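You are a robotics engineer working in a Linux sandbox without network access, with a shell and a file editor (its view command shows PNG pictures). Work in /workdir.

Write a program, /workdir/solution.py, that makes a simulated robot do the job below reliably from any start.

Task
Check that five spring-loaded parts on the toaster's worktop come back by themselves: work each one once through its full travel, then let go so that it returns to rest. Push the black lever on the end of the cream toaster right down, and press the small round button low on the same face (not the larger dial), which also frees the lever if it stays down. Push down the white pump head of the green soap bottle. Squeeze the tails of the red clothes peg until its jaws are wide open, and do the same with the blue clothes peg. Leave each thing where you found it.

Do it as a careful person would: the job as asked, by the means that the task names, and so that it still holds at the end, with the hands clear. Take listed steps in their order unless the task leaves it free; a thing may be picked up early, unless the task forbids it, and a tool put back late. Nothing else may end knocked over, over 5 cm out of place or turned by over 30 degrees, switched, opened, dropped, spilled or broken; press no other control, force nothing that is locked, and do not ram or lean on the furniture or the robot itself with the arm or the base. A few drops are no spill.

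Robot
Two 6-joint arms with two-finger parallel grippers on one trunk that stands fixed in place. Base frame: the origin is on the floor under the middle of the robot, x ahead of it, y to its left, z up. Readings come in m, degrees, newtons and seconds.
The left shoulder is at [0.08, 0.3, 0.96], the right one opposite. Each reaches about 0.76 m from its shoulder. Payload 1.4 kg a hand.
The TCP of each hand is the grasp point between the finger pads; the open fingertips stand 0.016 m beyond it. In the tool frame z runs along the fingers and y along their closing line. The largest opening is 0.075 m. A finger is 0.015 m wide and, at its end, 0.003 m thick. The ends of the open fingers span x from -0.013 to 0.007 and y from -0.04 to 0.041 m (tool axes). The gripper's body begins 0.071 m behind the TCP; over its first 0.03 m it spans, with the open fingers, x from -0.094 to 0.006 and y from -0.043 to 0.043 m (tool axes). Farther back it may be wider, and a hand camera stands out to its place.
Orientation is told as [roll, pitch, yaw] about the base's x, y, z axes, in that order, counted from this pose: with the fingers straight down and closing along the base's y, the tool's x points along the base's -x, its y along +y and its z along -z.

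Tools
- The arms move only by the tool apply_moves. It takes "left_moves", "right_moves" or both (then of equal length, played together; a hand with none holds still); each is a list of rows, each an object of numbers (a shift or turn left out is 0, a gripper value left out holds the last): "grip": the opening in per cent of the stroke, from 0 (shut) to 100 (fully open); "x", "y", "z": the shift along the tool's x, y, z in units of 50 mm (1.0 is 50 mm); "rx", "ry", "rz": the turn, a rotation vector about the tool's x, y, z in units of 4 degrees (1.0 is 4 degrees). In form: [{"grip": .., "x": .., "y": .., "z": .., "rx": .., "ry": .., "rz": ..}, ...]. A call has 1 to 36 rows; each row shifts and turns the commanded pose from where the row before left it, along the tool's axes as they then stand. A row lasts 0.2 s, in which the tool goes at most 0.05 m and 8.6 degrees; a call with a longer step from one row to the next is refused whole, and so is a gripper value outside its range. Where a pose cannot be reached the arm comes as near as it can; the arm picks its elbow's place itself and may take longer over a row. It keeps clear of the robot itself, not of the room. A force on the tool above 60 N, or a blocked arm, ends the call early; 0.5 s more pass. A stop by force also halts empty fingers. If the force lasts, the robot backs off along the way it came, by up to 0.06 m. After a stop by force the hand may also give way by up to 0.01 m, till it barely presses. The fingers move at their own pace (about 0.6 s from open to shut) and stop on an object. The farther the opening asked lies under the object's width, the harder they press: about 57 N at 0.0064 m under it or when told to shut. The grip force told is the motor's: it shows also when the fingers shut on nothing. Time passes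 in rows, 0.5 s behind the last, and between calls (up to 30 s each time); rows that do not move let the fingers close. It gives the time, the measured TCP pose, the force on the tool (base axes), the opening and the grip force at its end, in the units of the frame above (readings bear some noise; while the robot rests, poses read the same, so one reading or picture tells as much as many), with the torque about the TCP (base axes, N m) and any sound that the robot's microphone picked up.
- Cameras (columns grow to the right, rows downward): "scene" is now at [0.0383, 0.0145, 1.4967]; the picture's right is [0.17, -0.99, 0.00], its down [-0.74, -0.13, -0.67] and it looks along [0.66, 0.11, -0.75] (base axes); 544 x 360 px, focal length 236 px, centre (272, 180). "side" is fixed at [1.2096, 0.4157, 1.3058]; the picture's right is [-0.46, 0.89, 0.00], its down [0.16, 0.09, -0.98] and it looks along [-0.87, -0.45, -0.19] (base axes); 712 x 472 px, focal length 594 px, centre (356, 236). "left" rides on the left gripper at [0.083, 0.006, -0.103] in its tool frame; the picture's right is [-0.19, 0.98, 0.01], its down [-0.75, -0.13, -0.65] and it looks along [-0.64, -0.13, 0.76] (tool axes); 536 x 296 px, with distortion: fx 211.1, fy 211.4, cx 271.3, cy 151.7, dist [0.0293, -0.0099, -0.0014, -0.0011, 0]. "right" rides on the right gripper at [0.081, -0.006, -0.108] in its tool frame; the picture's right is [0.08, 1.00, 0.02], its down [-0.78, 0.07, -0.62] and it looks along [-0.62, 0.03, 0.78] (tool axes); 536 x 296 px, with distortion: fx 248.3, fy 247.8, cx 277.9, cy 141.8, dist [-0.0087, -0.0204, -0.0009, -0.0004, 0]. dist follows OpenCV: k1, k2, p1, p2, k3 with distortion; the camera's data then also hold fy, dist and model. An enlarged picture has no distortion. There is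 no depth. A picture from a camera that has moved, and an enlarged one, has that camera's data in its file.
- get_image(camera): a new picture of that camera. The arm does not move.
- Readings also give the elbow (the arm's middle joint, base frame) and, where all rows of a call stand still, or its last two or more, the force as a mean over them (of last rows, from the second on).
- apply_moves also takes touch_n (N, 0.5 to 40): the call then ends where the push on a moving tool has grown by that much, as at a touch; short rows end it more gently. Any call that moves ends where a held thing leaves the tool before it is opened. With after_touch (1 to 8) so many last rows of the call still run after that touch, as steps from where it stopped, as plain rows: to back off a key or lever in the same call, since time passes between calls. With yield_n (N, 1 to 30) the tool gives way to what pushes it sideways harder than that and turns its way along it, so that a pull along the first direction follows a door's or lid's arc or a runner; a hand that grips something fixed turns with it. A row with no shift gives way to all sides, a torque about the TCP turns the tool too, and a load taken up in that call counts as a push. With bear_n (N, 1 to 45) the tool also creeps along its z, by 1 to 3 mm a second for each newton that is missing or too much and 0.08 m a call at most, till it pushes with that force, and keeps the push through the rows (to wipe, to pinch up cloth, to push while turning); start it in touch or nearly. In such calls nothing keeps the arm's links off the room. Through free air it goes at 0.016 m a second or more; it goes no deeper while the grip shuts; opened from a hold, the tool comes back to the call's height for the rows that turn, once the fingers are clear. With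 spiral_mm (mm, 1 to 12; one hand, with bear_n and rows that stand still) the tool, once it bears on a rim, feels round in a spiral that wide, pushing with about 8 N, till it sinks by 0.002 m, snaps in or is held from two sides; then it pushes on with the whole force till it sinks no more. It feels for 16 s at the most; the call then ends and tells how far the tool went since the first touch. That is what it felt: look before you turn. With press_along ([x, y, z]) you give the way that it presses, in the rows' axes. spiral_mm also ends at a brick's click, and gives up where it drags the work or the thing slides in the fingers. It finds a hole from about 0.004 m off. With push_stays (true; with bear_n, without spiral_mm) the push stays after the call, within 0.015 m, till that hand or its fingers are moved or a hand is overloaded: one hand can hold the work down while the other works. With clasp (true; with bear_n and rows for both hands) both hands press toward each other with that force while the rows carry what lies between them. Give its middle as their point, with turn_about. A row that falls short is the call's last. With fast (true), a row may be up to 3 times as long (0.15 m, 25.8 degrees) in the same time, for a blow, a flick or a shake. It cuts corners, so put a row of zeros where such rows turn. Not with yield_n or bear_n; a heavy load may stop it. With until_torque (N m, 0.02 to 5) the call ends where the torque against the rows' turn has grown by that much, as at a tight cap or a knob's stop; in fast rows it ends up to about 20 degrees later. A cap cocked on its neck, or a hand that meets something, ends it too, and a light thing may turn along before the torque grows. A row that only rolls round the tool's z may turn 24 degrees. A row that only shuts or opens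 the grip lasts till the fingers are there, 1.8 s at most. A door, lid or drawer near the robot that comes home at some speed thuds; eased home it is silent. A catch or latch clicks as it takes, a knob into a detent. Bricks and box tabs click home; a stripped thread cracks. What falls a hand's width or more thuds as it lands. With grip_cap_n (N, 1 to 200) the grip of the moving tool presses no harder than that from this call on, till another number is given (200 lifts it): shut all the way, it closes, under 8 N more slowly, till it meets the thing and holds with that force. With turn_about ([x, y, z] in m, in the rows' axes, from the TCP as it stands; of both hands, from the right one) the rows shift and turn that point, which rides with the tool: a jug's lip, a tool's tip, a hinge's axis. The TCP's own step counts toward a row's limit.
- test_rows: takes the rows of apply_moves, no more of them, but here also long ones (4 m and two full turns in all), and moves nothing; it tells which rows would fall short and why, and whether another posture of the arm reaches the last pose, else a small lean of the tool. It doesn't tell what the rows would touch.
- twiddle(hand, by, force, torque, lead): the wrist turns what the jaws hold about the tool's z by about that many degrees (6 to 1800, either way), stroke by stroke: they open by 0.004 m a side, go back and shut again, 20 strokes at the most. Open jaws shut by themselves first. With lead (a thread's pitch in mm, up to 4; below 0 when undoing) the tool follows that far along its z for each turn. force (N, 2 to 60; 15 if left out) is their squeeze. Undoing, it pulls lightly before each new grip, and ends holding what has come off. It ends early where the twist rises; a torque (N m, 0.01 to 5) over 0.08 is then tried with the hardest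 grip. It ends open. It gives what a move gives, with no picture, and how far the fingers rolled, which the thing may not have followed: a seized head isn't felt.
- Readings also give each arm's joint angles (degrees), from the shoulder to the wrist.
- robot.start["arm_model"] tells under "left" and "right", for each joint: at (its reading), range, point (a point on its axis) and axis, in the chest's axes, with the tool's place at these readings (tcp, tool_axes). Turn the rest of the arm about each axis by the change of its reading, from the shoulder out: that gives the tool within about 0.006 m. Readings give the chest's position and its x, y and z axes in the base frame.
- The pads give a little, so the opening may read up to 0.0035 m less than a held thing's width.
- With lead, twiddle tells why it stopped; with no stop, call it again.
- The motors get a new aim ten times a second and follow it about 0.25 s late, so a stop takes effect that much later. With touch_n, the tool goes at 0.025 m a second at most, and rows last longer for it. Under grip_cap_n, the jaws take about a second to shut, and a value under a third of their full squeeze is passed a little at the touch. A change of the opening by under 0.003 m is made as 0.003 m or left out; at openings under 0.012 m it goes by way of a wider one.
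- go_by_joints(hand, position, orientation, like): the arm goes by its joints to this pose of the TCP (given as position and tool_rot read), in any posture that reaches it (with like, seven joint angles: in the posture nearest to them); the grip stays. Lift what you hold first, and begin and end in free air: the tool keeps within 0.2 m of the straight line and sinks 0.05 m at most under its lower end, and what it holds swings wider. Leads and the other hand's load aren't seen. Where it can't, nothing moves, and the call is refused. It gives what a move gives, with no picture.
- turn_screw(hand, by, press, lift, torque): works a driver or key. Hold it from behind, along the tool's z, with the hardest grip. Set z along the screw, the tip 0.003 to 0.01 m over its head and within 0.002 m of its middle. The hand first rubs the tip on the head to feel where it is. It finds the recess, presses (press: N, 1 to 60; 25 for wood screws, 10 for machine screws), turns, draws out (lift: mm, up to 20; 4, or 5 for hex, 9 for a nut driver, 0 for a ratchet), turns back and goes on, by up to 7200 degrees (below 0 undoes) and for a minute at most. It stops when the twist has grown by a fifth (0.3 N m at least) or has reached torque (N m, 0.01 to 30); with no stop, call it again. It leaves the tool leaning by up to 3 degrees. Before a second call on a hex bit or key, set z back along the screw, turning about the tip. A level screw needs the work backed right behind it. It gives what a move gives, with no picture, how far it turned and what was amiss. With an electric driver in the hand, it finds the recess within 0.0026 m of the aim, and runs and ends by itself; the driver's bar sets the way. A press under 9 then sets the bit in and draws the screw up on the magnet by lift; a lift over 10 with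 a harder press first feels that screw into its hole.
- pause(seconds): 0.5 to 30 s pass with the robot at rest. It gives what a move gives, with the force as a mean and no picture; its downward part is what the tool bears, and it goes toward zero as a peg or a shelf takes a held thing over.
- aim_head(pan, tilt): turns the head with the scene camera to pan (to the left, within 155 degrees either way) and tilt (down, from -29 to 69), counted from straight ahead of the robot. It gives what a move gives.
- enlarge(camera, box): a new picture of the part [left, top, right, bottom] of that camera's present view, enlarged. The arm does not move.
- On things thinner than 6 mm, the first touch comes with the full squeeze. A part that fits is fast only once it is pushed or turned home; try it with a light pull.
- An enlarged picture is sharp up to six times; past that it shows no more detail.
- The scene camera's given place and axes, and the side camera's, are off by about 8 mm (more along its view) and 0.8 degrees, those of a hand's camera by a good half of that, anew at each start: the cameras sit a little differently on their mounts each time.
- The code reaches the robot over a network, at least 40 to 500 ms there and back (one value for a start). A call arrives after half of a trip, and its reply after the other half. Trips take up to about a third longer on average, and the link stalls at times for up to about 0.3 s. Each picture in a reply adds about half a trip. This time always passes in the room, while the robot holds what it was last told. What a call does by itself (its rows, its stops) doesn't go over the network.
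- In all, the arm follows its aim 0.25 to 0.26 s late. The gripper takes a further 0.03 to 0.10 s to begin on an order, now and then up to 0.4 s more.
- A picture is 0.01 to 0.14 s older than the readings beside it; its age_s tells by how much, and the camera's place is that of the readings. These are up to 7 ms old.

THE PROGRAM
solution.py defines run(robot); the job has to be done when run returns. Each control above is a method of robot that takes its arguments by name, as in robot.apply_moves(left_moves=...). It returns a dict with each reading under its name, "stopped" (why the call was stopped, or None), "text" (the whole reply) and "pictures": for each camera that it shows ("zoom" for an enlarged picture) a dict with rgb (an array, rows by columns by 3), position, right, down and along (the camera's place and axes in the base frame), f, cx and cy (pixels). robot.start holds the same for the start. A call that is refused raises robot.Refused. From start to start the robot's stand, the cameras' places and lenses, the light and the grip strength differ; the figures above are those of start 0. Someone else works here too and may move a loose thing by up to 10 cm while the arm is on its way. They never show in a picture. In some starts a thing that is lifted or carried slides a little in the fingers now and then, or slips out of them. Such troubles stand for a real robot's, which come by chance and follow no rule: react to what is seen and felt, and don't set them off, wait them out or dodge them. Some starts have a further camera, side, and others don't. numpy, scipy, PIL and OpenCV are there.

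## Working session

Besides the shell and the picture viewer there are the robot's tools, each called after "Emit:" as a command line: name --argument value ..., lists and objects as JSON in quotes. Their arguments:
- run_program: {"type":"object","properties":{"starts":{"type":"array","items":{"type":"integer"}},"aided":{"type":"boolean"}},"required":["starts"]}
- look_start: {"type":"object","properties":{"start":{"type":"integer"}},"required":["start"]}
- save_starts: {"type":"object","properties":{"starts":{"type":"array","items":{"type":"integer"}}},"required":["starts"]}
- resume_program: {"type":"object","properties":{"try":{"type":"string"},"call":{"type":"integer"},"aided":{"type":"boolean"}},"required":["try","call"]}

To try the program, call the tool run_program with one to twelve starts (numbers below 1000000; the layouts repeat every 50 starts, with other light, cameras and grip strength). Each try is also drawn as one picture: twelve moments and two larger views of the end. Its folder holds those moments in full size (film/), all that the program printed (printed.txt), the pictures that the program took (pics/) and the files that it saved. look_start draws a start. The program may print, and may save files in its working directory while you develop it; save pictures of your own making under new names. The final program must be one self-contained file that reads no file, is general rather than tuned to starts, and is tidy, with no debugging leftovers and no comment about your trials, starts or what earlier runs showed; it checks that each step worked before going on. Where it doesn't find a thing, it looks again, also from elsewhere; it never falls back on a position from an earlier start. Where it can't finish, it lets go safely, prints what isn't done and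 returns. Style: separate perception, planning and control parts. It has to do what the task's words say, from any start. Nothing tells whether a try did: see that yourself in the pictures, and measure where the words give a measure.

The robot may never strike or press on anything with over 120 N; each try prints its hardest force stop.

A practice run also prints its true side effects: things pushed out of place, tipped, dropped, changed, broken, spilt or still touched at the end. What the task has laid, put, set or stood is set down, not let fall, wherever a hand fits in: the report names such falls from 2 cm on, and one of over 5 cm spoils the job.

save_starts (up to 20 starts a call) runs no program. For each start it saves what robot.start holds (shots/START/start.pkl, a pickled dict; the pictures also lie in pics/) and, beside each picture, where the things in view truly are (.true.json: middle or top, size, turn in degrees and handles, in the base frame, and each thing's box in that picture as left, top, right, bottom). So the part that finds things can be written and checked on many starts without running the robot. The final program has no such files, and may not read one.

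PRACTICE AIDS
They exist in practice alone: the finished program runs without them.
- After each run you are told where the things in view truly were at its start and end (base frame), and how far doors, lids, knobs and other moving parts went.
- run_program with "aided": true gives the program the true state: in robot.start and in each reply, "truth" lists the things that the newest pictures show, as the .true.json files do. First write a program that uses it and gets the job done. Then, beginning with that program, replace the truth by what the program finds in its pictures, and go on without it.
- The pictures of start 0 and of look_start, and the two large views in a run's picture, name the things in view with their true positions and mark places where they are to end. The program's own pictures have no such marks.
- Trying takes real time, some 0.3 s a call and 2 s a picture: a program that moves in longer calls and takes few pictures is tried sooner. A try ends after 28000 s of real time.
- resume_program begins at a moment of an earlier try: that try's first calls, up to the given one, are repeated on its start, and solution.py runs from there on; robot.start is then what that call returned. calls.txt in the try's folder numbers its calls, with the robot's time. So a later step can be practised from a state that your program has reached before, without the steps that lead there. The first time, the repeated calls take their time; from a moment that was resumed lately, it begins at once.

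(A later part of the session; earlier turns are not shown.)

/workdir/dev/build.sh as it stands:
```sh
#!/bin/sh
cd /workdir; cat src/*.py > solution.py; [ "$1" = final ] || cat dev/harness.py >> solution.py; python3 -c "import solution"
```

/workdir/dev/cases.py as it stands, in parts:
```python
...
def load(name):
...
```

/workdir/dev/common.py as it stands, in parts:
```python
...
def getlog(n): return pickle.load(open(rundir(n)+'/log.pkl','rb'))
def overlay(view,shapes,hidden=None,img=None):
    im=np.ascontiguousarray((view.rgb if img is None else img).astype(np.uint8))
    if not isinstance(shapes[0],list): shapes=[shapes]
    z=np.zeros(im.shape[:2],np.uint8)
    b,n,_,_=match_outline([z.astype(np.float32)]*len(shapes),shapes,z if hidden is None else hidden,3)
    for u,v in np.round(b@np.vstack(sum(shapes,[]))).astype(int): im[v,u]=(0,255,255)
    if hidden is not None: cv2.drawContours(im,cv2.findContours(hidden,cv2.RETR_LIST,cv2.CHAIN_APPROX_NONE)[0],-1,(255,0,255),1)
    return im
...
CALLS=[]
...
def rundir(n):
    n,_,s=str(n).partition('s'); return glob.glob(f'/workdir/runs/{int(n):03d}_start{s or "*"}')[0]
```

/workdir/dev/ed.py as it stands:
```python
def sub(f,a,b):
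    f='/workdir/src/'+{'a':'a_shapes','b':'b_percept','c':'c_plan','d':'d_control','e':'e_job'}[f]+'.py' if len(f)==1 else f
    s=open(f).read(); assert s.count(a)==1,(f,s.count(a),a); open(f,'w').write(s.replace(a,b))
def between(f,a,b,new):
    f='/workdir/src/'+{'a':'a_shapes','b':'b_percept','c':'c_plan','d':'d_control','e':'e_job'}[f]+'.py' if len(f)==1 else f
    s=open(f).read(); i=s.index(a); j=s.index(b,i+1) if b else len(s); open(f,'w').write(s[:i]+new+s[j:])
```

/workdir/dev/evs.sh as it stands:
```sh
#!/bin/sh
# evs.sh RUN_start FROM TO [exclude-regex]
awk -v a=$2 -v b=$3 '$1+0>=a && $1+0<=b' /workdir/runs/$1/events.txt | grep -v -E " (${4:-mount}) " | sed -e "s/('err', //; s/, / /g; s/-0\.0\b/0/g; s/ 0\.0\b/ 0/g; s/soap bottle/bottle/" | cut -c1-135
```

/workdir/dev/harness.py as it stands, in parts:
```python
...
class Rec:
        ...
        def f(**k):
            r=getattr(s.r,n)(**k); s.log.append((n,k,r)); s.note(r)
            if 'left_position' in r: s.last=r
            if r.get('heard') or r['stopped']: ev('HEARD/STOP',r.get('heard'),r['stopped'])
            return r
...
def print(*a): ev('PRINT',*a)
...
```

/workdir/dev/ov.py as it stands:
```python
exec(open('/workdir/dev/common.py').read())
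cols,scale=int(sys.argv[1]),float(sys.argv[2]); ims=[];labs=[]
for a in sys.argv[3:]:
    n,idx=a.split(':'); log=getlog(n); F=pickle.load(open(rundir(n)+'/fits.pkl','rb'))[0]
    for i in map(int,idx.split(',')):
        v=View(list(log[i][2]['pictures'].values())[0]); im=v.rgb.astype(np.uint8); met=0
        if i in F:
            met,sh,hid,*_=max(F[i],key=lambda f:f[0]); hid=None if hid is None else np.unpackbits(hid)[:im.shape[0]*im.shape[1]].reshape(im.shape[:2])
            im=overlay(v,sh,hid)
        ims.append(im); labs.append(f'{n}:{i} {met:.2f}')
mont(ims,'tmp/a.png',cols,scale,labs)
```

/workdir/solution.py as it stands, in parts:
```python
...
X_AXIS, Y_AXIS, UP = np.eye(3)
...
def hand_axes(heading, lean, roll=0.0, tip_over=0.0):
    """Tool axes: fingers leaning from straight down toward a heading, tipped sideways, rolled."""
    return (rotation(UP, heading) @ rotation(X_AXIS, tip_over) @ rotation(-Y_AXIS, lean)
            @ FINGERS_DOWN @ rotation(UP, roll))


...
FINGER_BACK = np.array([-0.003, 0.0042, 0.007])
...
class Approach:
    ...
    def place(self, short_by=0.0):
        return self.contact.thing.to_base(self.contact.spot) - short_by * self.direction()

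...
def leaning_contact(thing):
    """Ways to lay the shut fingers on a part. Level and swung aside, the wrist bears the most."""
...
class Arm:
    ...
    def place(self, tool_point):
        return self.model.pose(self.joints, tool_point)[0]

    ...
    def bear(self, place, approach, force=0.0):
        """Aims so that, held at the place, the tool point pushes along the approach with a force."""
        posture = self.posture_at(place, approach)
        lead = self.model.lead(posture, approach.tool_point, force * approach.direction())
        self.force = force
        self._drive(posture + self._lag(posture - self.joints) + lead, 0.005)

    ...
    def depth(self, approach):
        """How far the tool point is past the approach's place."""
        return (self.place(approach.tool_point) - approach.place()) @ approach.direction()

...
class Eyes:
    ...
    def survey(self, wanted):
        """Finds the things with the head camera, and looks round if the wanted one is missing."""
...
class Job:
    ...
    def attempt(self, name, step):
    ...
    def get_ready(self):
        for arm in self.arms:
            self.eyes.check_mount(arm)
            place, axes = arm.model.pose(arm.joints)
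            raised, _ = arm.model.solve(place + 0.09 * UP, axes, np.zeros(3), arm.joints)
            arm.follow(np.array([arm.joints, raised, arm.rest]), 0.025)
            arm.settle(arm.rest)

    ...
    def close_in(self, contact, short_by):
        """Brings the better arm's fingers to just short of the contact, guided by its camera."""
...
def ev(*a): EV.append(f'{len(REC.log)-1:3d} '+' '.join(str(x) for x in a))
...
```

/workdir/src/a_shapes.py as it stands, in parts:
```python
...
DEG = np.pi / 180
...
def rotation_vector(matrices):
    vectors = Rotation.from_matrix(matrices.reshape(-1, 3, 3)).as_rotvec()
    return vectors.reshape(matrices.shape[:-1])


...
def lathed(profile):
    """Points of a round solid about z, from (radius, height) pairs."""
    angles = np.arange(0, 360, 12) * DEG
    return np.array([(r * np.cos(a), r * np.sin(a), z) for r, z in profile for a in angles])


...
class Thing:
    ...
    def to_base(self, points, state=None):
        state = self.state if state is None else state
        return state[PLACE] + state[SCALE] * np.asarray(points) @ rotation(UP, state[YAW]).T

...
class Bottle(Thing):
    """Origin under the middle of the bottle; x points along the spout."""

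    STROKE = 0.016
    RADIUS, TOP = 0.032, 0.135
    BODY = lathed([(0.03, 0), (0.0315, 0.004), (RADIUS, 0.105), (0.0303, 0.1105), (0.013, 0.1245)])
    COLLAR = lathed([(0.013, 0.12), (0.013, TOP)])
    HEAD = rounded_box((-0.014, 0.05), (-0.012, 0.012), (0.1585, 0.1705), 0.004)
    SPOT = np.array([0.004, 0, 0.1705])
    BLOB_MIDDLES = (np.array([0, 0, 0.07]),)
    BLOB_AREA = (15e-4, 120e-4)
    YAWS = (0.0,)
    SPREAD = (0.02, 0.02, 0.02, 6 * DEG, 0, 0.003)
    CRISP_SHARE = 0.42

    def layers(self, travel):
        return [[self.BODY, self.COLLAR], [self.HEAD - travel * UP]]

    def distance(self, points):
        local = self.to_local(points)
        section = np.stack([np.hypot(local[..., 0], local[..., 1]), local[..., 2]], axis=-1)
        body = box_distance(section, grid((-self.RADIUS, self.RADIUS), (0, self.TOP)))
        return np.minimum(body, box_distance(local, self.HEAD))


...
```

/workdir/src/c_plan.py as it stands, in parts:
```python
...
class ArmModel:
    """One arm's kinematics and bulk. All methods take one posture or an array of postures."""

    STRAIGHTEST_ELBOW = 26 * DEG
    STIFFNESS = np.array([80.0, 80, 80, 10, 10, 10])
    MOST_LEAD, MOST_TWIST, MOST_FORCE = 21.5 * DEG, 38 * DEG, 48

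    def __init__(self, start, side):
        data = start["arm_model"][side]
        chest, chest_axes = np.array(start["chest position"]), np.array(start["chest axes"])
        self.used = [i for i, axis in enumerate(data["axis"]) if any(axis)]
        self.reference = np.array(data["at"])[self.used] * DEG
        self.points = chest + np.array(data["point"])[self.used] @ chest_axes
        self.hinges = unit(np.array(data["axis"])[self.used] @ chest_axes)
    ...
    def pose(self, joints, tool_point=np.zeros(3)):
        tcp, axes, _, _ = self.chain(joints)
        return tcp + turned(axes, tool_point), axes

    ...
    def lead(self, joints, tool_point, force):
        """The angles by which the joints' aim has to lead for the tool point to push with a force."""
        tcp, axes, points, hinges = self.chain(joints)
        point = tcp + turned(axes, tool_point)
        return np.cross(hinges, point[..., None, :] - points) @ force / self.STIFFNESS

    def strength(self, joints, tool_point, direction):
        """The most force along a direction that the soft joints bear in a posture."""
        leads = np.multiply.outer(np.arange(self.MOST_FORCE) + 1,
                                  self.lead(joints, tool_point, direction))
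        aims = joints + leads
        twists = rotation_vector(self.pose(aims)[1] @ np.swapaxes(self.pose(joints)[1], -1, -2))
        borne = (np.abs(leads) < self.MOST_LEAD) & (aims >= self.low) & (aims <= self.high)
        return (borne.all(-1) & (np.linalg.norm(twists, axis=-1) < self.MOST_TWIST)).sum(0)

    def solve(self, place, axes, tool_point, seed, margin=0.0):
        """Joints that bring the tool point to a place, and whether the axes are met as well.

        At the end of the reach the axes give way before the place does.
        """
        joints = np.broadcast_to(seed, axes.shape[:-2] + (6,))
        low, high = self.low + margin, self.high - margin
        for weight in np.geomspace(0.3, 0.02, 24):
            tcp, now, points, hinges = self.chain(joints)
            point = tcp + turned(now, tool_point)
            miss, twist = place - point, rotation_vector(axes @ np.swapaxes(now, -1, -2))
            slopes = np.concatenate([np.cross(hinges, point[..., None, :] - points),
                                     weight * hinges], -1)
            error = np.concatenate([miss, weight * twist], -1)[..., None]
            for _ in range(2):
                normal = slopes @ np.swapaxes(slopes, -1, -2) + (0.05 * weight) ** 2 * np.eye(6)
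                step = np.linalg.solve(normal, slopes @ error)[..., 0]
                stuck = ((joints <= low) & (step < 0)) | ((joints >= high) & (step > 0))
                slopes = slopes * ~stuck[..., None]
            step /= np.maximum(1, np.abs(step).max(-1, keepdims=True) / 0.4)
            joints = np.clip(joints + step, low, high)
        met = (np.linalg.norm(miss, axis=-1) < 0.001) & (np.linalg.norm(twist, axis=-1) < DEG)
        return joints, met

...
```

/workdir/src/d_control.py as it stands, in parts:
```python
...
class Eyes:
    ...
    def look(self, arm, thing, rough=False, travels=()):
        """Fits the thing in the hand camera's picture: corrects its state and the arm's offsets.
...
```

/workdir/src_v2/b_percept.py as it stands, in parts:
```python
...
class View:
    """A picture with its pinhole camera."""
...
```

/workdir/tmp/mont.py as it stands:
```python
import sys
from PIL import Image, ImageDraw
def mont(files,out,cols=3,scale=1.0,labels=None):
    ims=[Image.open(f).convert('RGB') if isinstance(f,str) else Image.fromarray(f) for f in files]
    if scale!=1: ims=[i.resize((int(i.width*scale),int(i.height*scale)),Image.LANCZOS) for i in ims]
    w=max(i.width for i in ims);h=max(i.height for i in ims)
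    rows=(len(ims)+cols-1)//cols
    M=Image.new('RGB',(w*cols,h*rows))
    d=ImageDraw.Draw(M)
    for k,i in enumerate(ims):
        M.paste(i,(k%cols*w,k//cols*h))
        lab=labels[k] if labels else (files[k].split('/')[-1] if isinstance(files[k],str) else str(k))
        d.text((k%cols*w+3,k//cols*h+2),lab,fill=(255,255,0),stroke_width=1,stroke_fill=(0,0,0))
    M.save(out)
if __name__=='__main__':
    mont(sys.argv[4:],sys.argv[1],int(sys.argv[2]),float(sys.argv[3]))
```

View /workdir/tmp/a.png

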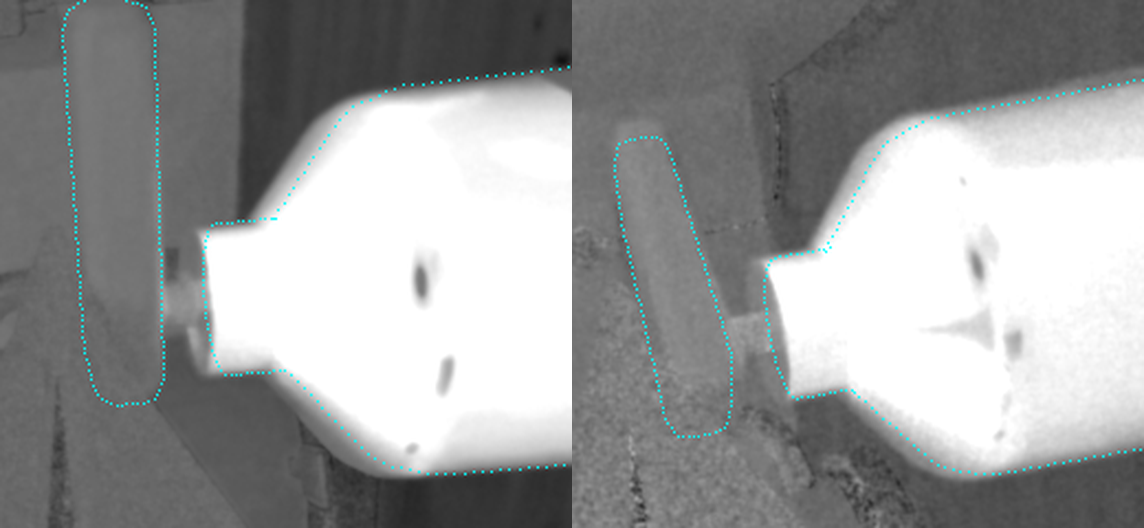

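```bash
cd /workdir && cat > tmp/blk2.py <<'E'
exec(open('/workdir/dev/common.py').read())
for d in sys.argv[1:]:
    log=getlog(d); D=pickle.load(open(rundir(d)+'/fits.pkl','rb'))[1]
    for k,(i,s,pace,aim,mot,lags) in enumerate(D):
        j=i if log[i][0]=='apply_moves' else i-1
        if log[j][2]['stopped']:
            m=ArmModel(log[0][2],s)
            for kk in (k-2,k-1,k):
                ii,_,_,aim,mot,_=D[kk]; ii=j if kk==k else ii
                if kk==k: mot=D[k-1][4]
                pa,Ra=m.pose(aim); pm,Rm=m.pose(mot); p0,R0=m.pose(D[kk-1][3]); pm0,Rm0=m.pose(D[kk-1][4])
                print(d,ii,'rows',len(log[ii][1][s+'_moves']),'lag',((aim-mot)/DEG).round(1),'dist',round(np.linalg.norm(pa-pm)*1e3),'rot',round(np.linalg.norm(rotation_vector(Ra@Rm.T))/DEG,1),'cmd',round(np.linalg.norm(pa-p0)*1e3,1),'moved',round(np.linalg.norm(pm-pm0)*1e3,1),'dt',round(log[ii][2]['time_s']-log[ii-1][2].get('time_s',0),1),(log[ii][2]['stopped'] or '')[:17])
            last=log[j][2]['text']
print(last[:900])
E
python3 tmp/blk2.py 9s5 9s9 12s9
```

```text
9s5 43 rows 3 lag [-0.5  8.8  6.6 18.6 -9.8  4.9] dist 185 rot 33.8 cmd 0.7 moved 0.4 dt 1.3 
9s5 44 rows 5 lag [ -0.5  10.2   6.2  19.5 -10.5   5.1] dist 196 rot 35.7 cmd 15.7 moved 5.3 dt 1.7 
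9s5 46 rows 8 lag [ 0.6 -1.  -4.4 -2.9  3.5 -1.5] dist 54 rot 8.3 cmd 248.3 moved 0.0 dt 65.6 stopped in row 8 
9s9 120 rows 3 lag [-0.   7.2  6.4 19.1 -5.7  4.1] dist 157 rot 33.1 cmd 3.7 moved 1.5 dt 1.2 
9s9 122 rows 8 lag [-0.1  9.   6.4 21.6 -6.5  4.3] dist 172 rot 37.4 cmd 17.9 moved 3.8 dt 205.3 
9s9 124 rows 5 lag [ 0.2 -1.6  1.  -6.   1.5 -1. ] dist 27 rot 6.7 cmd 199.3 moved 0.0 dt 208.2 stopped in row 5 
12s9 105 rows 7 lag [ 0.  11.4  8.1 12.7 10.4 -9.6] dist 178 rot 25.7 cmd 21.7 moved 3.6 dt 157.5 
12s9 107 rows 7 lag [  0.4  12.6   9.6  14.1  12.2 -10.5] dist 201 rot 29.5 cmd 27.4 moved 2.7 dt 160.4 
12s9 109 rows 7 lag [-0.3 -2.6 -0.3 -5.3 -2.2  3.1] dist 35 rot 5.7 cmd 234.5 moved 0.0 dt 163.7 stopped in row 7 
12s9 147 rows 6 lag [ 0.1 12.1  7.7 11.9 11.  -9.2] dist 179 rot 25.7 cmd 23.4 moved 2.8 dt 221.9 
12s9 149 rows 7 lag [  0.2  12.9   9.6  13.6  12.9 -10.1] dist 201 rot 29.7 cmd 25.4 moved 1.7 dt 224.8 
12s9 151 rows 7 lag [-0.2 -2.5  0.4 -4.5 -1.4  3.2] dist 28 rot 3.8 cmd 227.9 moved 0.0 dt 228.2 stopped in row 7 
12s9 190 rows 6 lag [ 0.5 11.5  8.3 12.2 10.8 -9.1] dist 176 rot 25.8 cmd 23.7 moved 3.5 dt 287.2 
12s9 192 rows 6 lag [  0.6  12.4   9.5  14.3  12.6 -10.3] dist 196 rot 29.5 cmd 23.8 moved 2.1 dt 289.9 
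12s9 194 rows 7 lag [-0.3 -2.6  0.  -5.3 -1.6  2.9] dist 32 rot 5.3 cmd 226.8 moved 0.0 dt 293.2 stopped in row 7 
time_s: 293.2
left_position: [0.5572, 0.1704, 1.0795]
left_tool_rot: [-87.4, -3.0, 19.0]
left_ft_force: [-2.7, 1.1, 3.5]
left_wrist_torque: [0.09, -0.09, -0.06]
left_finger_gap: 0.0
left_finger_force: 42.0
left_joint angles: [-4.9, 35.1, 0.0, 85.5, -20.1, 14.5, 76.8]
left_elbow: [0.2309, 0.3149, 1.1761]
right_position: [0.3497, -0.34, 1.08]
right_tool_rot: [-0.2, -35.1, -7.9]
right_ft_force: [-0.8, -0.1, -0.2]
right_wrist_torque: [0.01, -0.02, 0.0]
right_finger_gap: 0.0
right_finger_force: 42.7
right_joint angles: [-7.7, -14.7, 0.0, 98.4, 61.1, 90.3, 0.2]
right_elbow: [0.014, -0.2939, 1.2151]
left joints allow a turn about the tool's z of: [190.0, -40.0]
chest position: [-0.0002, -0.0001, 0.9601]
chest axes: [[1.0, -0.0001, 0.0002], [0.0001, 1.0, 0.0], [-0.0002, 0.0, 1.0]]
head pan, tilt: [0.0, 46.9]
stops so far: 3
stopped in row 7 (left hand): the arm was blocked (hand on something out
```

```bash
cd /workdir && cat > dev/x1.py <<'E'

def carry(self):
    self.get_ready(); T=self.worktop.toaster
    self.attempt('lever',self.push_lever)
    T.SPOT=T.SPOT-0.075*UP
    for head,lean in ((-36,90),(-8,86),(10,70)):
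        def step():
            self.eyes.survey(T); c=leaning_contact(T); c.stroke=0.001
            c.axes=hand_axes(np.array([head]*2)*DEG,np.array([lean]*2)*DEG,np.array([-90,-90])*DEG); c.tool_points=FINGER_BACK - 2 * FINGER_BACK * Y_AXIS * (c.axes[:, 2, 1:2] > 0); c.costs=np.zeros(2)
            arm,ap=self.close_in(c,0.008); arm.bear(ap.place(),ap); f=0
            while f<55:
                pa,Ra=arm.model.pose(arm.aim); pm,Rm=arm.model.pose(arm.motors); d=np.linalg.norm(pa-pm); r=np.linalg.norm(rotation_vector(Ra@Rm.T))/DEG
                ev('X',head,round(f,1),round(d*1e3),round(r,1),((arm.aim-arm.motors)/DEG).round(1))
                f+=4 if d<0.15 and r<28 else 0.5
                arm.bear(ap.place(-arm.depth(ap)),ap,f)
        self.ATTEMPTS=1; self.attempt('x',step)
    return []
Job.carry_out=carry
E
sh dev/build.sh; cat dev/x1.py >> solution.py
```

```text
(no output)
```

Emit:
run_program --starts '[9]' --aided true

```text
start 9: the program ran to its end; ended at 277 s after 168 calls; force stops 0; side effects: none; picture: runs/013_start9/film.png
truly, at the start (base frame, m): toaster lever middle [0.68, -0.156, 1.035], slid to -0.0 (shut 0.0, open 0.076); washing-up liquid pump head middle [0.568, 0.156, 1.073], slid to -0.0 (shut 0.0, open 0.016); seventh clothes peg jaw middle [0.482, 0.106, 0.914], turned to -0.0 degrees (shut 0.0, open 16.0); ninth clothes peg jaw middle [0.424, -0.092, 0.914], turned to -0.0 degrees (shut 0.0, open 16.0); clothes peg middle [0.492, 0.106, 0.914], turned 9.0 degrees; clothes peg middle [0.426, -0.083, 0.914], turned 87.0 degrees; washing-up liquid pump middle [0.567, 0.174, 0.976], turned 3.0 degrees; toaster browning dial middle [0.577, -0.109, 0.947], turned to 100.0 degrees (shut 0.0, open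 250.0); toaster middle [0.704, -0.176, 1.004], turned -130.0 degrees; saucepan middle [0.762, 0.372, 0.957], turned -124.0 degrees; baking cupboard right door middle [0.428, 0.084, 0.508], turned to 0.0 degrees (shut 0.0, open 100.0)
truly, at the end (base frame, m): toaster lever middle [0.68, -0.156, 1.035], slid to -0.0 (shut 0.0, open 0.076); toaster cancel button middle [0.618, -0.065, 0.947], slid to -0.0 (shut 0.0, open 0.002); washing-up liquid pump head middle [0.568, 0.156, 1.073], slid to -0.0 (shut 0.0, open 0.016); seventh clothes peg jaw middle [0.482, 0.106, 0.914], turned to -0.0 degrees (shut 0.0, open 16.0); ninth clothes peg jaw middle [0.424, -0.092, 0.914], turned to -0.0 degrees (shut 0.0, open 16.0); washing-up liquid pump middle [0.567, 0.174, 0.976], turned 3.0 degrees; clothes peg middle [0.426, -0.083, 0.914], turned 87.0 degrees; clothes peg middle [0.492, 0.106, 0.914], turned 9.0 degrees; toaster browning dial middle [0.577, -0.109, 0.947], turned to 100.0 degrees (shut 0.0, open 250.0); toaster middle [0.704, -0.176, 1.004], turned -130.0 degrees
truly, parts that move: toaster lever slides from 0 (shut) to 76 (open) mm: -0 at the start, -0 to 76 on the way, -0 at the end; washing-up liquid pump head slides from 0 (shut) to 16 (open) mm: -0 at the start, -0 to -0 on the way, -0 at the end; seventh clothes peg jaw turns from 0 (shut) to 16 (open) degrees: -0 at the start, -0 to -0 on the way, -0 at the end; ninth clothes peg jaw turns from 0 (shut) to 16 (open) degrees: -0 at the start, -0 to -0 on the way, -0 at the end; toaster browning dial turns from 0 (shut) to 250 (open) degrees: 100 at the start, 100 to 100 on the way, 100 at the end; baking cupboard right door turns from 0 (shut) to 100 (open) degrees: 0 at the start, 0 to 0 on the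 way, 0 at the end; toaster cancel button slides from 0 (shut) to 2 (open) mm: -0 at the start, -0 to -0 on the way, -0 at the end; kettle switch turns from 0 (shut) to 14 (open) degrees: 0 at the start, 0 to 0 on the way, 0 at the end
```

```bash
cd /workdir && grep -E " X |STOP|PRINT" runs/013_start9/events.txt | grep -B3 -A1 -E "STOP None|PRINT" | cut -c1-130
```

```text
 43 PRINT lever: (np.float64(0.0759454742947129), np.float64(0.07517436263667165), 14.0)
 60 X -36 0 13 1.6 [0.  1.1 0.5 0.4 0.  0.4]
--
 88 X -36 42.0 212 29.6 [-0.2 15.8  8.8 15.8  1.  11.3]
 89 X -36 42.5 217 30.7 [-0.2 16.1  9.1 16.5  1.2 11.5]
 90 X -36 43.0 218 30.8 [-0.2 16.4  8.8 16.7  1.2 11.6]
 91 HEARD/STOP None stopped in row 2 (right hand): the arm was blocked (hand on something outside); the commanded pose is now the 
 92 PRINT x: the right arm stopped: stopped in row 2 (right hand): the arm was blocked (hand on something outside); the commanded 
102 HEARD/STOP pop None
--
128 X -8 27.0 207 38.3 [-0.6 12.1  5.7 22.4 -4.3  2.9]
129 X -8 27.5 210 38.9 [-0.6 12.2  5.8 22.8 -4.3  3. ]
130 X -8 28.0 214 39.6 [-0.6 12.5  5.9 23.2 -4.3  3.2]
131 HEARD/STOP None stopped in row 2 (right hand): the arm was blocked (hand on something outside); the commanded pose is now the 
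132 PRINT x: the right arm stopped: stopped in row 2 (right hand): the arm was blocked (hand on something outside); the commanded 
149 X 10 0 9 0.6 [-0.2  0.7  0.7 -0.8 -0.2 -0.1]
--
160 X 10 23.0 220 36.3 [-0.5 12.7  5.  19.  -4.1  2. ]
161 X 10 23.5 224 37.0 [-0.5 12.9  5.1 19.4 -4.2  2.1]
162 X 10 24.0 230 38.1 [-0.5 13.2  5.2 20.1 -4.3  2.2]
163 HEARD/STOP None stopped in row 3 (right hand): the arm was blocked (hand on something outside); the commanded pose is now the 
164 PRINT x: the right arm stopped: stopped in row 3 (right hand): the arm was blocked (hand on something outside); the commanded 
168 PRINT All five parts came back.
```

```bash
cd /workdir && python3 - <<'E'
exec(open('dev/ed.py').read())
sub('c',"MOST_LEAD, MOST_TWIST, MOST_FORCE = 21.5 * DEG, 38 * DEG, 48","MOST_SHIFT, MOST_TWIST, MOST_FORCE = 0.208, 38 * DEG, 48")
between('c',"        leads = np.multiply","    def solve",'''        forces = np.arange(self.MOST_FORCE) + 1
        aims = joints + np.multiply.outer(forces, self.lead(joints, tool_point, direction))
        (place, axes), (aimed_places, aimed_axes) = self.pose(joints), self.pose(aims)
        shifts = np.linalg.norm(aimed_places - place, axis=-1)
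        twists = np.linalg.norm(rotation_vector(aimed_axes @ np.swapaxes(axes, -1, -2)), axis=-1)
        in_range = ((aims >= self.low) & (aims <= self.high)).all(-1)
        return (in_range & (shifts < self.MOST_SHIFT) & (twists < self.MOST_TWIST)).sum(0)

''')
E
cat > dev/replay.py <<'E'
exec(open('/workdir/dev/common.py').read())
class FR:
    def __init__(s,log): s.start=log[0][2]; s.log=log
    def enlarge(s,**k): return s.log[s.i][2]
def looks(n,name=None):
    """yields idx, job, arm, thing, kwargs, truth; state set as before that look"""
    log=getlog(n); F,D,L=pickle.load(open(rundir(n)+'/fits.pkl','rb')); r=FR(log); J=Job(r)
    ev=open(rundir(n)+'/events.txt').read().split('\n'); rough=set(); p=False
    for e in ev:
        w=e.split()
        if len(w)>1 and w[1]=='plan': p=True
        if len(w)>1 and w[1]=='look' and p: rough.add(int(w[0])); p=False
    for idx,side,nm,mot,off,gap,mount,st,tr,*more in L:
        if (name and name not in nm) or idx not in F: continue
        arm=[a for a in J.arms if a.side==side][0]; th=[t for t in J.worktop.things if t.name==nm][0]; r.i=idx
        g=F[idx][0][3]; arm.motors=mot; arm.offsets=g[6:12].copy(); arm.gap=gap; arm.model.mount=mount; th.state=g[:6].copy()
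        k=more[0] if more else dict(rough=idx in rough,travels=tuple(f[3][5] for f in F[idx]) if len(F[idx])>1 else ())
        yield idx,J,arm,th,k,tr
ALL=[]
_f2=fit_outline
def fit_outline(*a,**k):
    r=_f2(*a,**k); ALL.append(CALLS[0]); return r
def redo(J,arm,th,k):
    ALL.clear()
    try: J.eyes.look(arm,th,**k); ok=True
    except Setback: ok=False
    return ok,max(ALL,key=lambda c:c[5][1])
def pic(J,c): return overlay(View(J.robot.enlarge()['pictures']['zoom']),c[1](c[5][0]),c[4])
E
cat > tmp/t2.py <<'E'
exec(open('/workdir/dev/replay.py').read())
exec(sys.argv[1])
for n in sys.argv[2:]:
    o=[]
    for idx,J,arm,th,k,tr in looks(n,'bottle'):
        now=[t['now'] for t in J.robot.log[idx][2]['truth'] if 'pump head' in t['name']]
        if not k['travels'] or not now: continue
        ok,c=redo(J,arm,th,k); d=th.to_base(th.SPOT)[2]-arm.place(FINGER_BACK*(1,np.sign(-arm.model.pose(arm.joints)[1][2,1]),1))[2]
        o.append((now[0]*1e3,(d-now[0])*1e3,(th.state[5]-now[0])*1e3,c[5][1]))
    o=np.array(o); print(n,'depth err',o[:,1].round(1)); print(' travel err',o[:,2].round(1),'met',o[:,3].min().round(2),o[:,3].mean().round(2))
E
python3 tmp/t2.py "pass" 12s5 12s9; python3 tmp/t2.py "Bottle.layers=lambda s,t:[[s.BODY],[s.HEAD-t*UP]]" 12s5 12s9
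```

```text
12s5 depth err [-0.5 -4.  -3.9  0.2 -4.  -3.8 -3.6  0.5 -4.  -4.  -3.6 -3.  -4.5 -4.  -3.9 -4.3 -4.2 -3.9 -3.4  0.6 -0.6  0.1 -2.1 -2.8]
 travel err [ 0.  -3.4 -3.4  0.5 -3.6 -3.6 -3.4  0.7 -3.8 -3.9 -3.1 -2.5 -3.7 -3.5 -3.3 -3.6 -3.9 -3.5 -3.   0.8 -0.3  0.3 -1.8 -2.5] met 0.58 0.64
12s9 depth err [-1.8 -1.5 -1.6 -4.7 -4.6 -4.7 -1.6 -1.3 -1.2 -4.4 -4.4 -4.2 -1.3 -0.9 -0.9 -0.9 -4.1 -3.7 -3.5]
 travel err [ 0.2 -1.7 -1.6 -4.3 -4.5 -4.6  0.  14.9 13.6 -4.8 -4.6 -4.4 -1.9 15.  14.4 13.9 -4.9 -4.4 -4. ] met 0.61 0.68
12s5 depth err [ 0.6  0.6  0.6  0.6  0.6  0.8  0.8  0.8  0.8  1.   0.3  0.4  0.7  0.6  0.9  0.8  0.9  0.9  1.2  1.4  0.3  0.5 -0.8  0.6]
 travel err [ 1.   1.1  1.   0.9  1.   1.   1.   1.   0.9  1.   0.6  0.7  1.5  1.2  1.5  1.4  1.2  1.1  1.6  1.8  0.5  0.6 -0.5  0.9] met 0.6 0.66
12s9 depth err [-1.6 -1.3 -1.3 -1.1 -0.8 -0.8 -1.4 -1.3 -1.  -0.8 -0.8 -0.7 -1.  -0.9 -0.9 -0.7 -0.4 -0.4 -0.3]
 travel err [ 0.2 -1.7 -1.5 -1.  -1.  -0.8 -2.  -1.8 -1.6 -1.6 -1.3 -1.  -1.9 -1.9 14.3 -1.6 -1.5 -1.3 -1.2] met 0.61 0.7
```

```bash
cd /workdir && cat dev/fittest.py dev/cases.py; python3 dev/fittest.py bottle; python3 - <<'E'
exec(open('dev/ed.py').read())
sub('a',"    COLLAR = lathed([(0.013, 0.12), (0.013, TOP)])\n","")
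sub('a',"[[self.BODY, self.COLLAR],","[[self.BODY],")
E
python3 dev/fittest.py bottle
```

```text
exec(open('/workdir/dev/cases.py').read())
for nm in sys.argv[1:]:
    C=load(nm)
    for c in C: fit(c,True)
    C.sort(key=lambda c:c['met']); print(nm,np.mean([c['met'] for c in C]).round(2),[(c['tag'],round(float(c['met']),2)) for c in C[:6]])
show(C[:3])
exec(open('/workdir/dev/common.py').read())
W=Worktop(); TH={t.name:t for t in W.things}
def load(name):
    C=[]
    for d in sorted(glob.glob('/workdir/runs/008_*')):
        log=pickle.load(open(d+'/log.pkl','rb')); D=pickle.load(open(d+'/data.pkl','rb'))
        for e in D:
            if e[0]=='over' or e[2]!=name: continue
            v=View(log[e[1]][2]['pictures']['zoom']); c=dict(kind=e[0],view=v,truth=e[3],tag=d.split('start')[1]+' '+e[0],thing=TH[name])
            if e[0]=='hand':
                m=ArmModel(log[0][2],e[6]); m.mount=e[9]; c.update(model=m,motors=e[7],hidden=gripper_mask(v,m.mount,e[8]),k=e[4],j=e[5],gap=e[8]); c['tag']+=f' {e[4]}{e[5]}{e[6][0]}'
            C.append(c)
    return C
def fit(c,fresh=False):
    v,t=c['view'],c['thing']; tones=[v.tone(k) for k in t.colours]
    if c['kind']=='head':
        g=c['truth']; sp=np.array([.02,.02,.012,3*DEG,0,0]); draw=lambda s:v.draw(t,s); hid=None; reach=60
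    else:
        g=np.r_[c['truth'],np.zeros(6)]; sp=np.r_[.008,.008,.007,1*DEG,0,0,Eyes.OFFSET_SPREAD]; hid=c['hidden']; reach=int(50*v.focal/230)
        draw=lambda s:v.draw(t,s[:6],c['model'].camera(c['motors']+s[6:]))
    if 'x' in c and not fresh: x,met=fit_outline(tones,draw,c['x'],sp*.3,1,1,hid)
    else: x,met=fit_outline(tones,draw,g,sp,reach,4,hid); c['x']=x
    c['met']=met; c['sh']=draw(x); c['last']=x
def show(C,cols=3,scale=1):
    mont([overlay(c['view'],c['sh'],c.get('hidden')) for c in C],'/workdir/tmp/a.png',cols,scale,[f"{c['tag']} {c['met']:.2f}" for c in C])
bottle nan []
bottle nan []
numpy/_core/fromnumeric.py:3860: RuntimeWarning: Mean of empty slice.
  return _methods._mean(a, axis=axis, dtype=dtype,
numpy/_core/_methods.py:144: RuntimeWarning: invalid value encountered in scalar divide
  ret = ret.dtype.type(ret / rcount)
Traceback (most recent call last):
  File "/workdir/dev/fittest.py", line 6, in <module>
    show(C[:3])
    ~~~~^^^^^^^
  File "<string>", line 25, in show
  File "/workdir/tmp/mont.py", line 6, in mont
    w=max(i.width for i in ims);h=max(i.height for i in ims)
ValueError: max() iterable argument is empty
numpy/_core/fromnumeric.py:3860: RuntimeWarning: Mean of empty slice.
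  return _methods._mean(a, axis=axis, dtype=dtype,
numpy/_core/_methods.py:144: RuntimeWarning: invalid value encountered in scalar divide
  ret = ret.dtype.type(ret / rcount)
Traceback (most recent call last):
  File "/workdir/dev/fittest.py", line 6, in <module>
    show(C[:3])
    ~~~~^^^^^^^
  File "<string>", line 25, in show
  File "/workdir/tmp/mont.py", line 6, in mont
    w=max(i.width for i in ims);h=max(i.height for i in ims)
ValueError: max() iterable argument is empty
```

```bash
cd /workdir && sh dev/evs.sh 012_start5 228 266 'mount' | grep -v -E "head (toaster|bottle)"; sh dev/evs.sh 012_start5 298 332 'mount|head'; python3 dev/ov.py 3 0.8 012s5:238,240,252,263,301,315,329,331 012s9:217
```

```text
228 go left miss [1.3 -0.8 -0.4] rel [1.2 -33.9 49.6]
234 head red peg [1.0 1.0 1.0] [-11.5 -3.0 -4.3 0.7 -1.8 2.6])
235 head blue peg [1.0 1.0 1.0] [-10.2 -3.5 -4.3 0.9 -0.8 6.9])
235 plan red peg 3.0 [-43 41 12] tipover 8 askew 0
235 plan red peg 9.0 [-19 43 24] tipover 16 askew -14
236 grip left 0.034 0.2 rel [-451.5 -8.4 129.3] [0 0 0 0 0]
238 look red peg [0.88] [-18.6 -7.0 2.3 0.2 -1.8 2.6]) off [-0.6 0.7 0.6 4.2 -1.4 0.9] rel [-46.8 6.1 58.5] trav 0.0026
239 go left miss [1.0 -0.6 -7.9] rel [1.1 0.4 14.1]
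240 look red peg [0.5] [-18.6 -7.0 2.3 0.2 -1.8 2.6]) off [-0.6 0.7 0.6 4.2 -1.4 0.9] rel [1.1 0.4 14.1] trav 0.0026
240 PRINT red peg: the red peg is not where it was seen
241 go left miss [0.2 -0.1 -5.0] rel [0.2 0.1 15.0]
242 go left miss [-1.2 0 0.4] rel [-70.8 -10.5 50.4]
248 head red peg [1.0 1.0 1.0] [-11.4 -3.0 -4.4 0.7 -1.8 3.3])
249 head blue peg [1.0 1.0 1.0] [-10.2 -3.5 -4.4 0.8 -0.7 5.9])
249 plan red peg 3.0 [-43 41 12] tipover 8 askew 0
249 plan red peg 9.0 [-19 43 24] tipover 16 askew -14
250 grip left 0.034 0.1 rel [-433.4 14.8 136.7] [0 0 0 0 0]
252 look red peg [0.9] [-28.4 1.2 -12.3 1.2 -1.8 3.3]) off [-0.7 0.8 0.5 7.8 -1.0 0.9] rel [-67.9 -0.4 52.7] trav 0.0033
253 go left miss [1.6 0.6 2.9] rel [0.5 1.6 24.9]
254 look red peg [0.66] [-26.9 -1.6 -10.4 1.0 -1.8 3.3]) off [-0.8 1.1 0.7 8.1 -2.3 2.6] rel [-3.7 -2.7 18.1] trav 0.0033
255 go left miss [0.6 0.8 2.5] rel [-0.3 0.9 16.5]
256 look red peg [0.78] [-25.4 -2.4 -7.3 1.0 -1.8 3.3]) off [-0.8 1.3 0.7 6.6 -2.7 2.6] rel [3.8 0.8 14.4] trav 0.0033
257 go left miss [1.1 1.3 1.8] rel [-0.4 1.7 15.8]
258 look red peg [0.74] [-24.2 -5.4 -6.0 1.1 -1.8 3.3]) off [-0.9 1.3 0.7 6.1 -3.7 3.2] rel [-0.7 0.4 15.3] trav 0.0033
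259 bear 0 rel [-0.1 1.2 12.1] F [-6.2 3.8 -2.5] [0 0 0 0 0]
260 bear 0 rel [-0.7 0.6 6.7] F [13.7 -7.8 3.1] [0 0 0 0 0]
261 bear 0 rel [-1.8 1.0 2.2] F [11.9 -8.0 3.4] [0 0 0 0 0]
262 bear 0 rel [-1.7 -0.3 1.1] F [5.9 -3.5 2.9] [0 0 0 0 0]
263 bear 0 rel [-2.3 0 -0.4] F [1.1 0 4.6] [0 0 0 0 0]
264 bear 0 rel [-2.1 0.1 -0.7] F [3.7 -1.4 6.9] [0 0 0 0 0]
265 look red peg [0.59] [-24.2 -5.4 -6.0 1.1 -1.8 3.3]) off [-0.9 1.3 0.7 6.1 -3.7 3.2] rel [-2.1 0.1 -0.7] trav 0.0033
265 PRINT red peg: the red peg is not where it was seen
266 go left miss [0.9 1.0 0.8] rel [-0.2 1.3 20.8]
298 plan blue peg 2.2 [-71 40 0] tipover 0 askew -5
298 plan blue peg 1.8 [83 20 -12] tipover -4 askew -10
299 grip right 0.034 0.1 rel [225.5 -197.5 155.7] [0 0 0 0 0]
301 look blue peg [0.92] [-3.0 18.9 -10.5 -0.1 -0.8 6.6]) off [0.3 -1.2 0.2 0.9 -0.2 -2.3] rel [40.5 -52.3 66.4] trav 0.0066
302 go right miss [-0.9 -2.3 2.0] rel [2.0 -1.3 24.0]
303 look blue peg [0.75] [-4.0 7.7 -1.0 0.7 -0.8 6.6]) off [0.5 0.2 0.7 -1.6 -0.2 -0.7] rel [-12.6 9.0 1.6] trav 0.0066
304 go right miss [0.7 -1.8 -3.0] rel [1.9 0.2 11.0]
305 look blue peg [0.72] [-2.4 11.5 -2.7 0.4 -0.8 6.6]) off [0.5 -0.1 0.6 -1.1 -0.7 -1.5] rel [4.4 -3.5 15.6] trav 0.0066
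306 go right miss [-0.2 1.5 -2.1] rel [-1.5 0.2 11.9]
307 look blue peg [0.76] [-4.1 5.0 -3.6 0.7 -0.8 6.6]) off [0.6 0 0.7 -0.5 1.1 -0.6] rel [-2.3 1.0 10.7] trav 0.0066
308 go right miss [1.1 0.3 -3.4] rel [0.0 1.2 10.6]
309 look blue peg [0.78] [-2.9 2.0 -4.4 0.7 -0.8 6.6]) off [0.7 -0.1 0.7 -0.3 1.9 -0.7] rel [-1.7 0.3 11.7] trav 0.0066
310 bear 0 rel [0.3 1.5 7.3] F [5.5 2.9 1.7] [0 0 0 0 0]
311 bear 0 rel [0.1 0.7 2.6] F [2.6 0.8 -0.2] [0 0 0 0 0]
312 bear 0 rel [0.7 1.1 2.9] F [3.6 1.1 1.0] [0 0 0 0 0]
313 bear 0 rel [0.7 1.0 2.5] F [6.4 1.7 4.1] [0 0 0 0 0]
314 look blue peg [0.65] [-3.2 3.8 -6.2 0.6 -0.8 6.6]) off [0.7 -0.3 0.6 0.3 1.4 -0.7] rel [2.0 -1.7 6.2] trav 0.0066
315 grip right 0.0089 26.3 rel [1.1 -1.8 6.5] [0 0 0 0 13.3]
316 look blue peg [0.4 0.28] [-7.2 -0.2 -7.2 15.6 -0.8 -225.5]) off [0.7 -0.3 0.6 0.3 1.4 -0.7] rel [1.1 -1.8 6.5] trav 0.0066
317 grip right 0.0336 0.1 rel [1.2 -0.7 6.4] [0 0 0 0 0]
317 PRINT blue peg: the blue peg is not where it was seen
318 go right miss [0.8 0.2 -0.2] rel [0 0.9 19.8]
319 go right miss [1.7 1.5 -1.6] rel [17.3 -28.2 48.4]
326 plan blue peg 2.5 [-76 40 6] tipover 4 askew -5
326 plan blue peg 0.8 [90 28 0] tipover 0 askew -5
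327 grip right 0.0336 0 rel [257.0 -175.1 148.9] [0 0 0 0 0]
329 look blue peg [0.92] [1.0 6.4 -8.0 0.7 -0.3 9.0]) off [0.5 -1.4 0.2 0.9 3.0 -1.8] rel [38.0 -38.8 62.4] trav 0.009
330 go right miss [-0.9 0.6 0.5] rel [-0.6 -0.8 22.5]
331 look blue peg [0.16] [1.0 6.4 -8.0 0.7 -0.3 9.0]) off [0.5 -1.4 0.2 0.9 3.0 -1.8] rel [-0.6 -0.8 22.5] trav 0.009
331 PRINT blue peg: the blue peg is not where it was seen
332 go right miss [1.8 -1.6 -0.4] rel [24.6 -25.3 49.6]Traceback (most recent call last):
  File "/workdir/dev/ov.py", line 6, in <module>
    v=View(list(log[i][2]['pictures'].values())[0]); im=v.rgb.astype(np.uint8); met=0
           ~~~~~~~~~~~~~~~~~~~~~~~~~~~~~~~~~~~~^^^
IndexError: list index out of range
```

```bash
cd /workdir && python3 dev/fittest.py "soap bottle"; grep -E "look (red|blue)" runs/012_start9/events.txt | awk '{print $1,$5,$6}' | tr '\n' ' ' | sed "s/('err',//g"; python3 dev/ov.py 3 0.8 012s5:238,240,265,301,303,314,316,329,331
```

```text
soap bottle 0.78 [('9 hand p0l', 0.48), ('8 hand p0l', 0.52), ('9 hand p1l', 0.55), ('8 hand p1l', 0.6), ('2 hand p1l', 0.64), ('9 head', 0.64)]
207 [0.96]  209 [0.75]  211 [0.74]  216 [0.76]  218 [0.21, 0.3] 231 [0.94]  233 [0.78]  235 [0.75]  242 [0.73]  244 [0.23, 0.3] 257 [0.94]  259 [0.64]  261 [0.65]  267 [0.63]  269 [0.32, 0.33] 282 [0.97]  284 [0.81]  286 [0.81]  288 [0.86]  293 [0.84]  295 [0.58, 0.59] 308 [0.86]  310 [0.7]  312 [0.79]  319 [0.77]  321 [0.69, 0.7] 
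```

View /workdir/tmp/a.png

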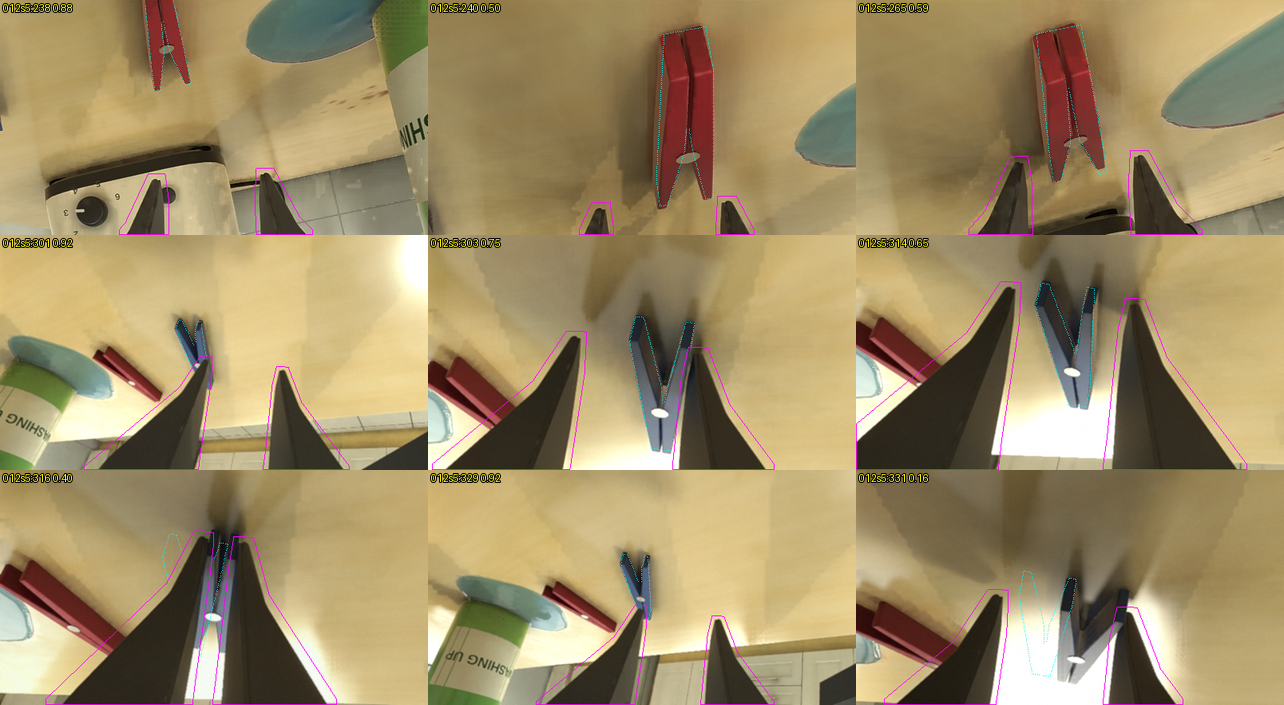

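```bash
cd /workdir && sh dev/evs.sh 012_start9 204 323 'mount|head|go|plan' | grep -B1 -A1 -E "grip.* 0\.0[01]" | cut -c1-125; python3 - <<'E'
exec(open('/workdir/dev/common.py').read())
for n in ('12s5','12s9',3,4,6,7):
    try: log=getlog(n)
    except Exception as e: continue
    print(n,[(i,r[s+'_finger_gap'],r[s+'_finger_force']) for i,(c,k,r) in enumerate(log) for s in('left','right') if 0.001<r.get(s+'_finger_gap',0)<.02][:14])
E
python3 dev/ov.py 2 1.2 012s5:240,254 012s9:218,295
```

```text
217 HEARD/STOP thud None
217 grip right 0.0078 45.1 rel [-0.5 -0.1 -0.2] [0 0 0 16.0 0]
218 look red peg [0.21 0.3] [-7.4 -0.4 1.9 10.6 -1.5 -272.2]) off [0.5 -0.4 0.5 1.4 0.7 -0.2] rel [-0.5 -0.1 -0.2] trav 0.007
--
243 HEARD/STOP thud None
243 grip right 0.0076 46.8 rel [-1.0 0.1 -0.7] [0 0 0 16.0 0]
244 look red peg [0.23 0.3] [-10.2 -0.5 3.8 14.8 -1.6 -271.6]) off [0.6 -0.6 0.6 1.2 0.7 -0.1] rel [-1.0 0.1 -0.7] trav 0.007
--
268 HEARD/STOP thud None
268 grip right 0.0078 46.4 rel [-2.0 1.7 -0.7] [0 0 0 16.0 0]
269 look red peg [0.32 0.33] [-8.7 0.3 4.7 10.9 -1.7 -272.0]) off [0.7 -0.7 0.6 0.8 0.8 -0.1] rel [-2.0 1.7 -0.7] trav 0.0072
--
294 HEARD/STOP thud None
294 grip left 0.007 48.2 rel [2.2 0.6 -1.4] [0 0 0 0 16.0]
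295 look blue peg [0.58 0.59] [7.6 1.1 11.9 8.7 -2.8 -270.8]) off [0.8 -1.1 1.1 -0.9 3.6 1.4] rel [2.2 0.6 -1.4] trav 0.0084
--
320 HEARD/STOP thud None
320 grip right 0.0074 48.2 rel [3.4 1.8 -4.8] [0 0 0 0 16.0]
321 look blue peg [0.69 0.7] [-8.4 7.7 3.4 8.1 -2.6 17.7]) off [0.4 -0.8 0.9 1.7 -2.8 1.6] rel [-3.4 -0.4 -2.8] trav 0.297
12s5 [(315, 0.0089, 26.3)]
12s9 [(217, 0.0078, 45.1), (243, 0.0076, 46.8), (268, 0.0078, 46.4), (294, 0.007, 48.2), (320, 0.0074, 48.2)]
3 []
4 []
6 [(16, 0.0163, 7.9), (18, 0.0163, 7.7), (20, 0.0163, 14.2), (22, 0.0152, 22.2), (24, 0.0129, 45.3), (27, 0.0163, 7.4), (52, 0.0152, 0.0)]
7 [(174, 0.0074, 17.0), (248, 0.0085, 27.5)]
```

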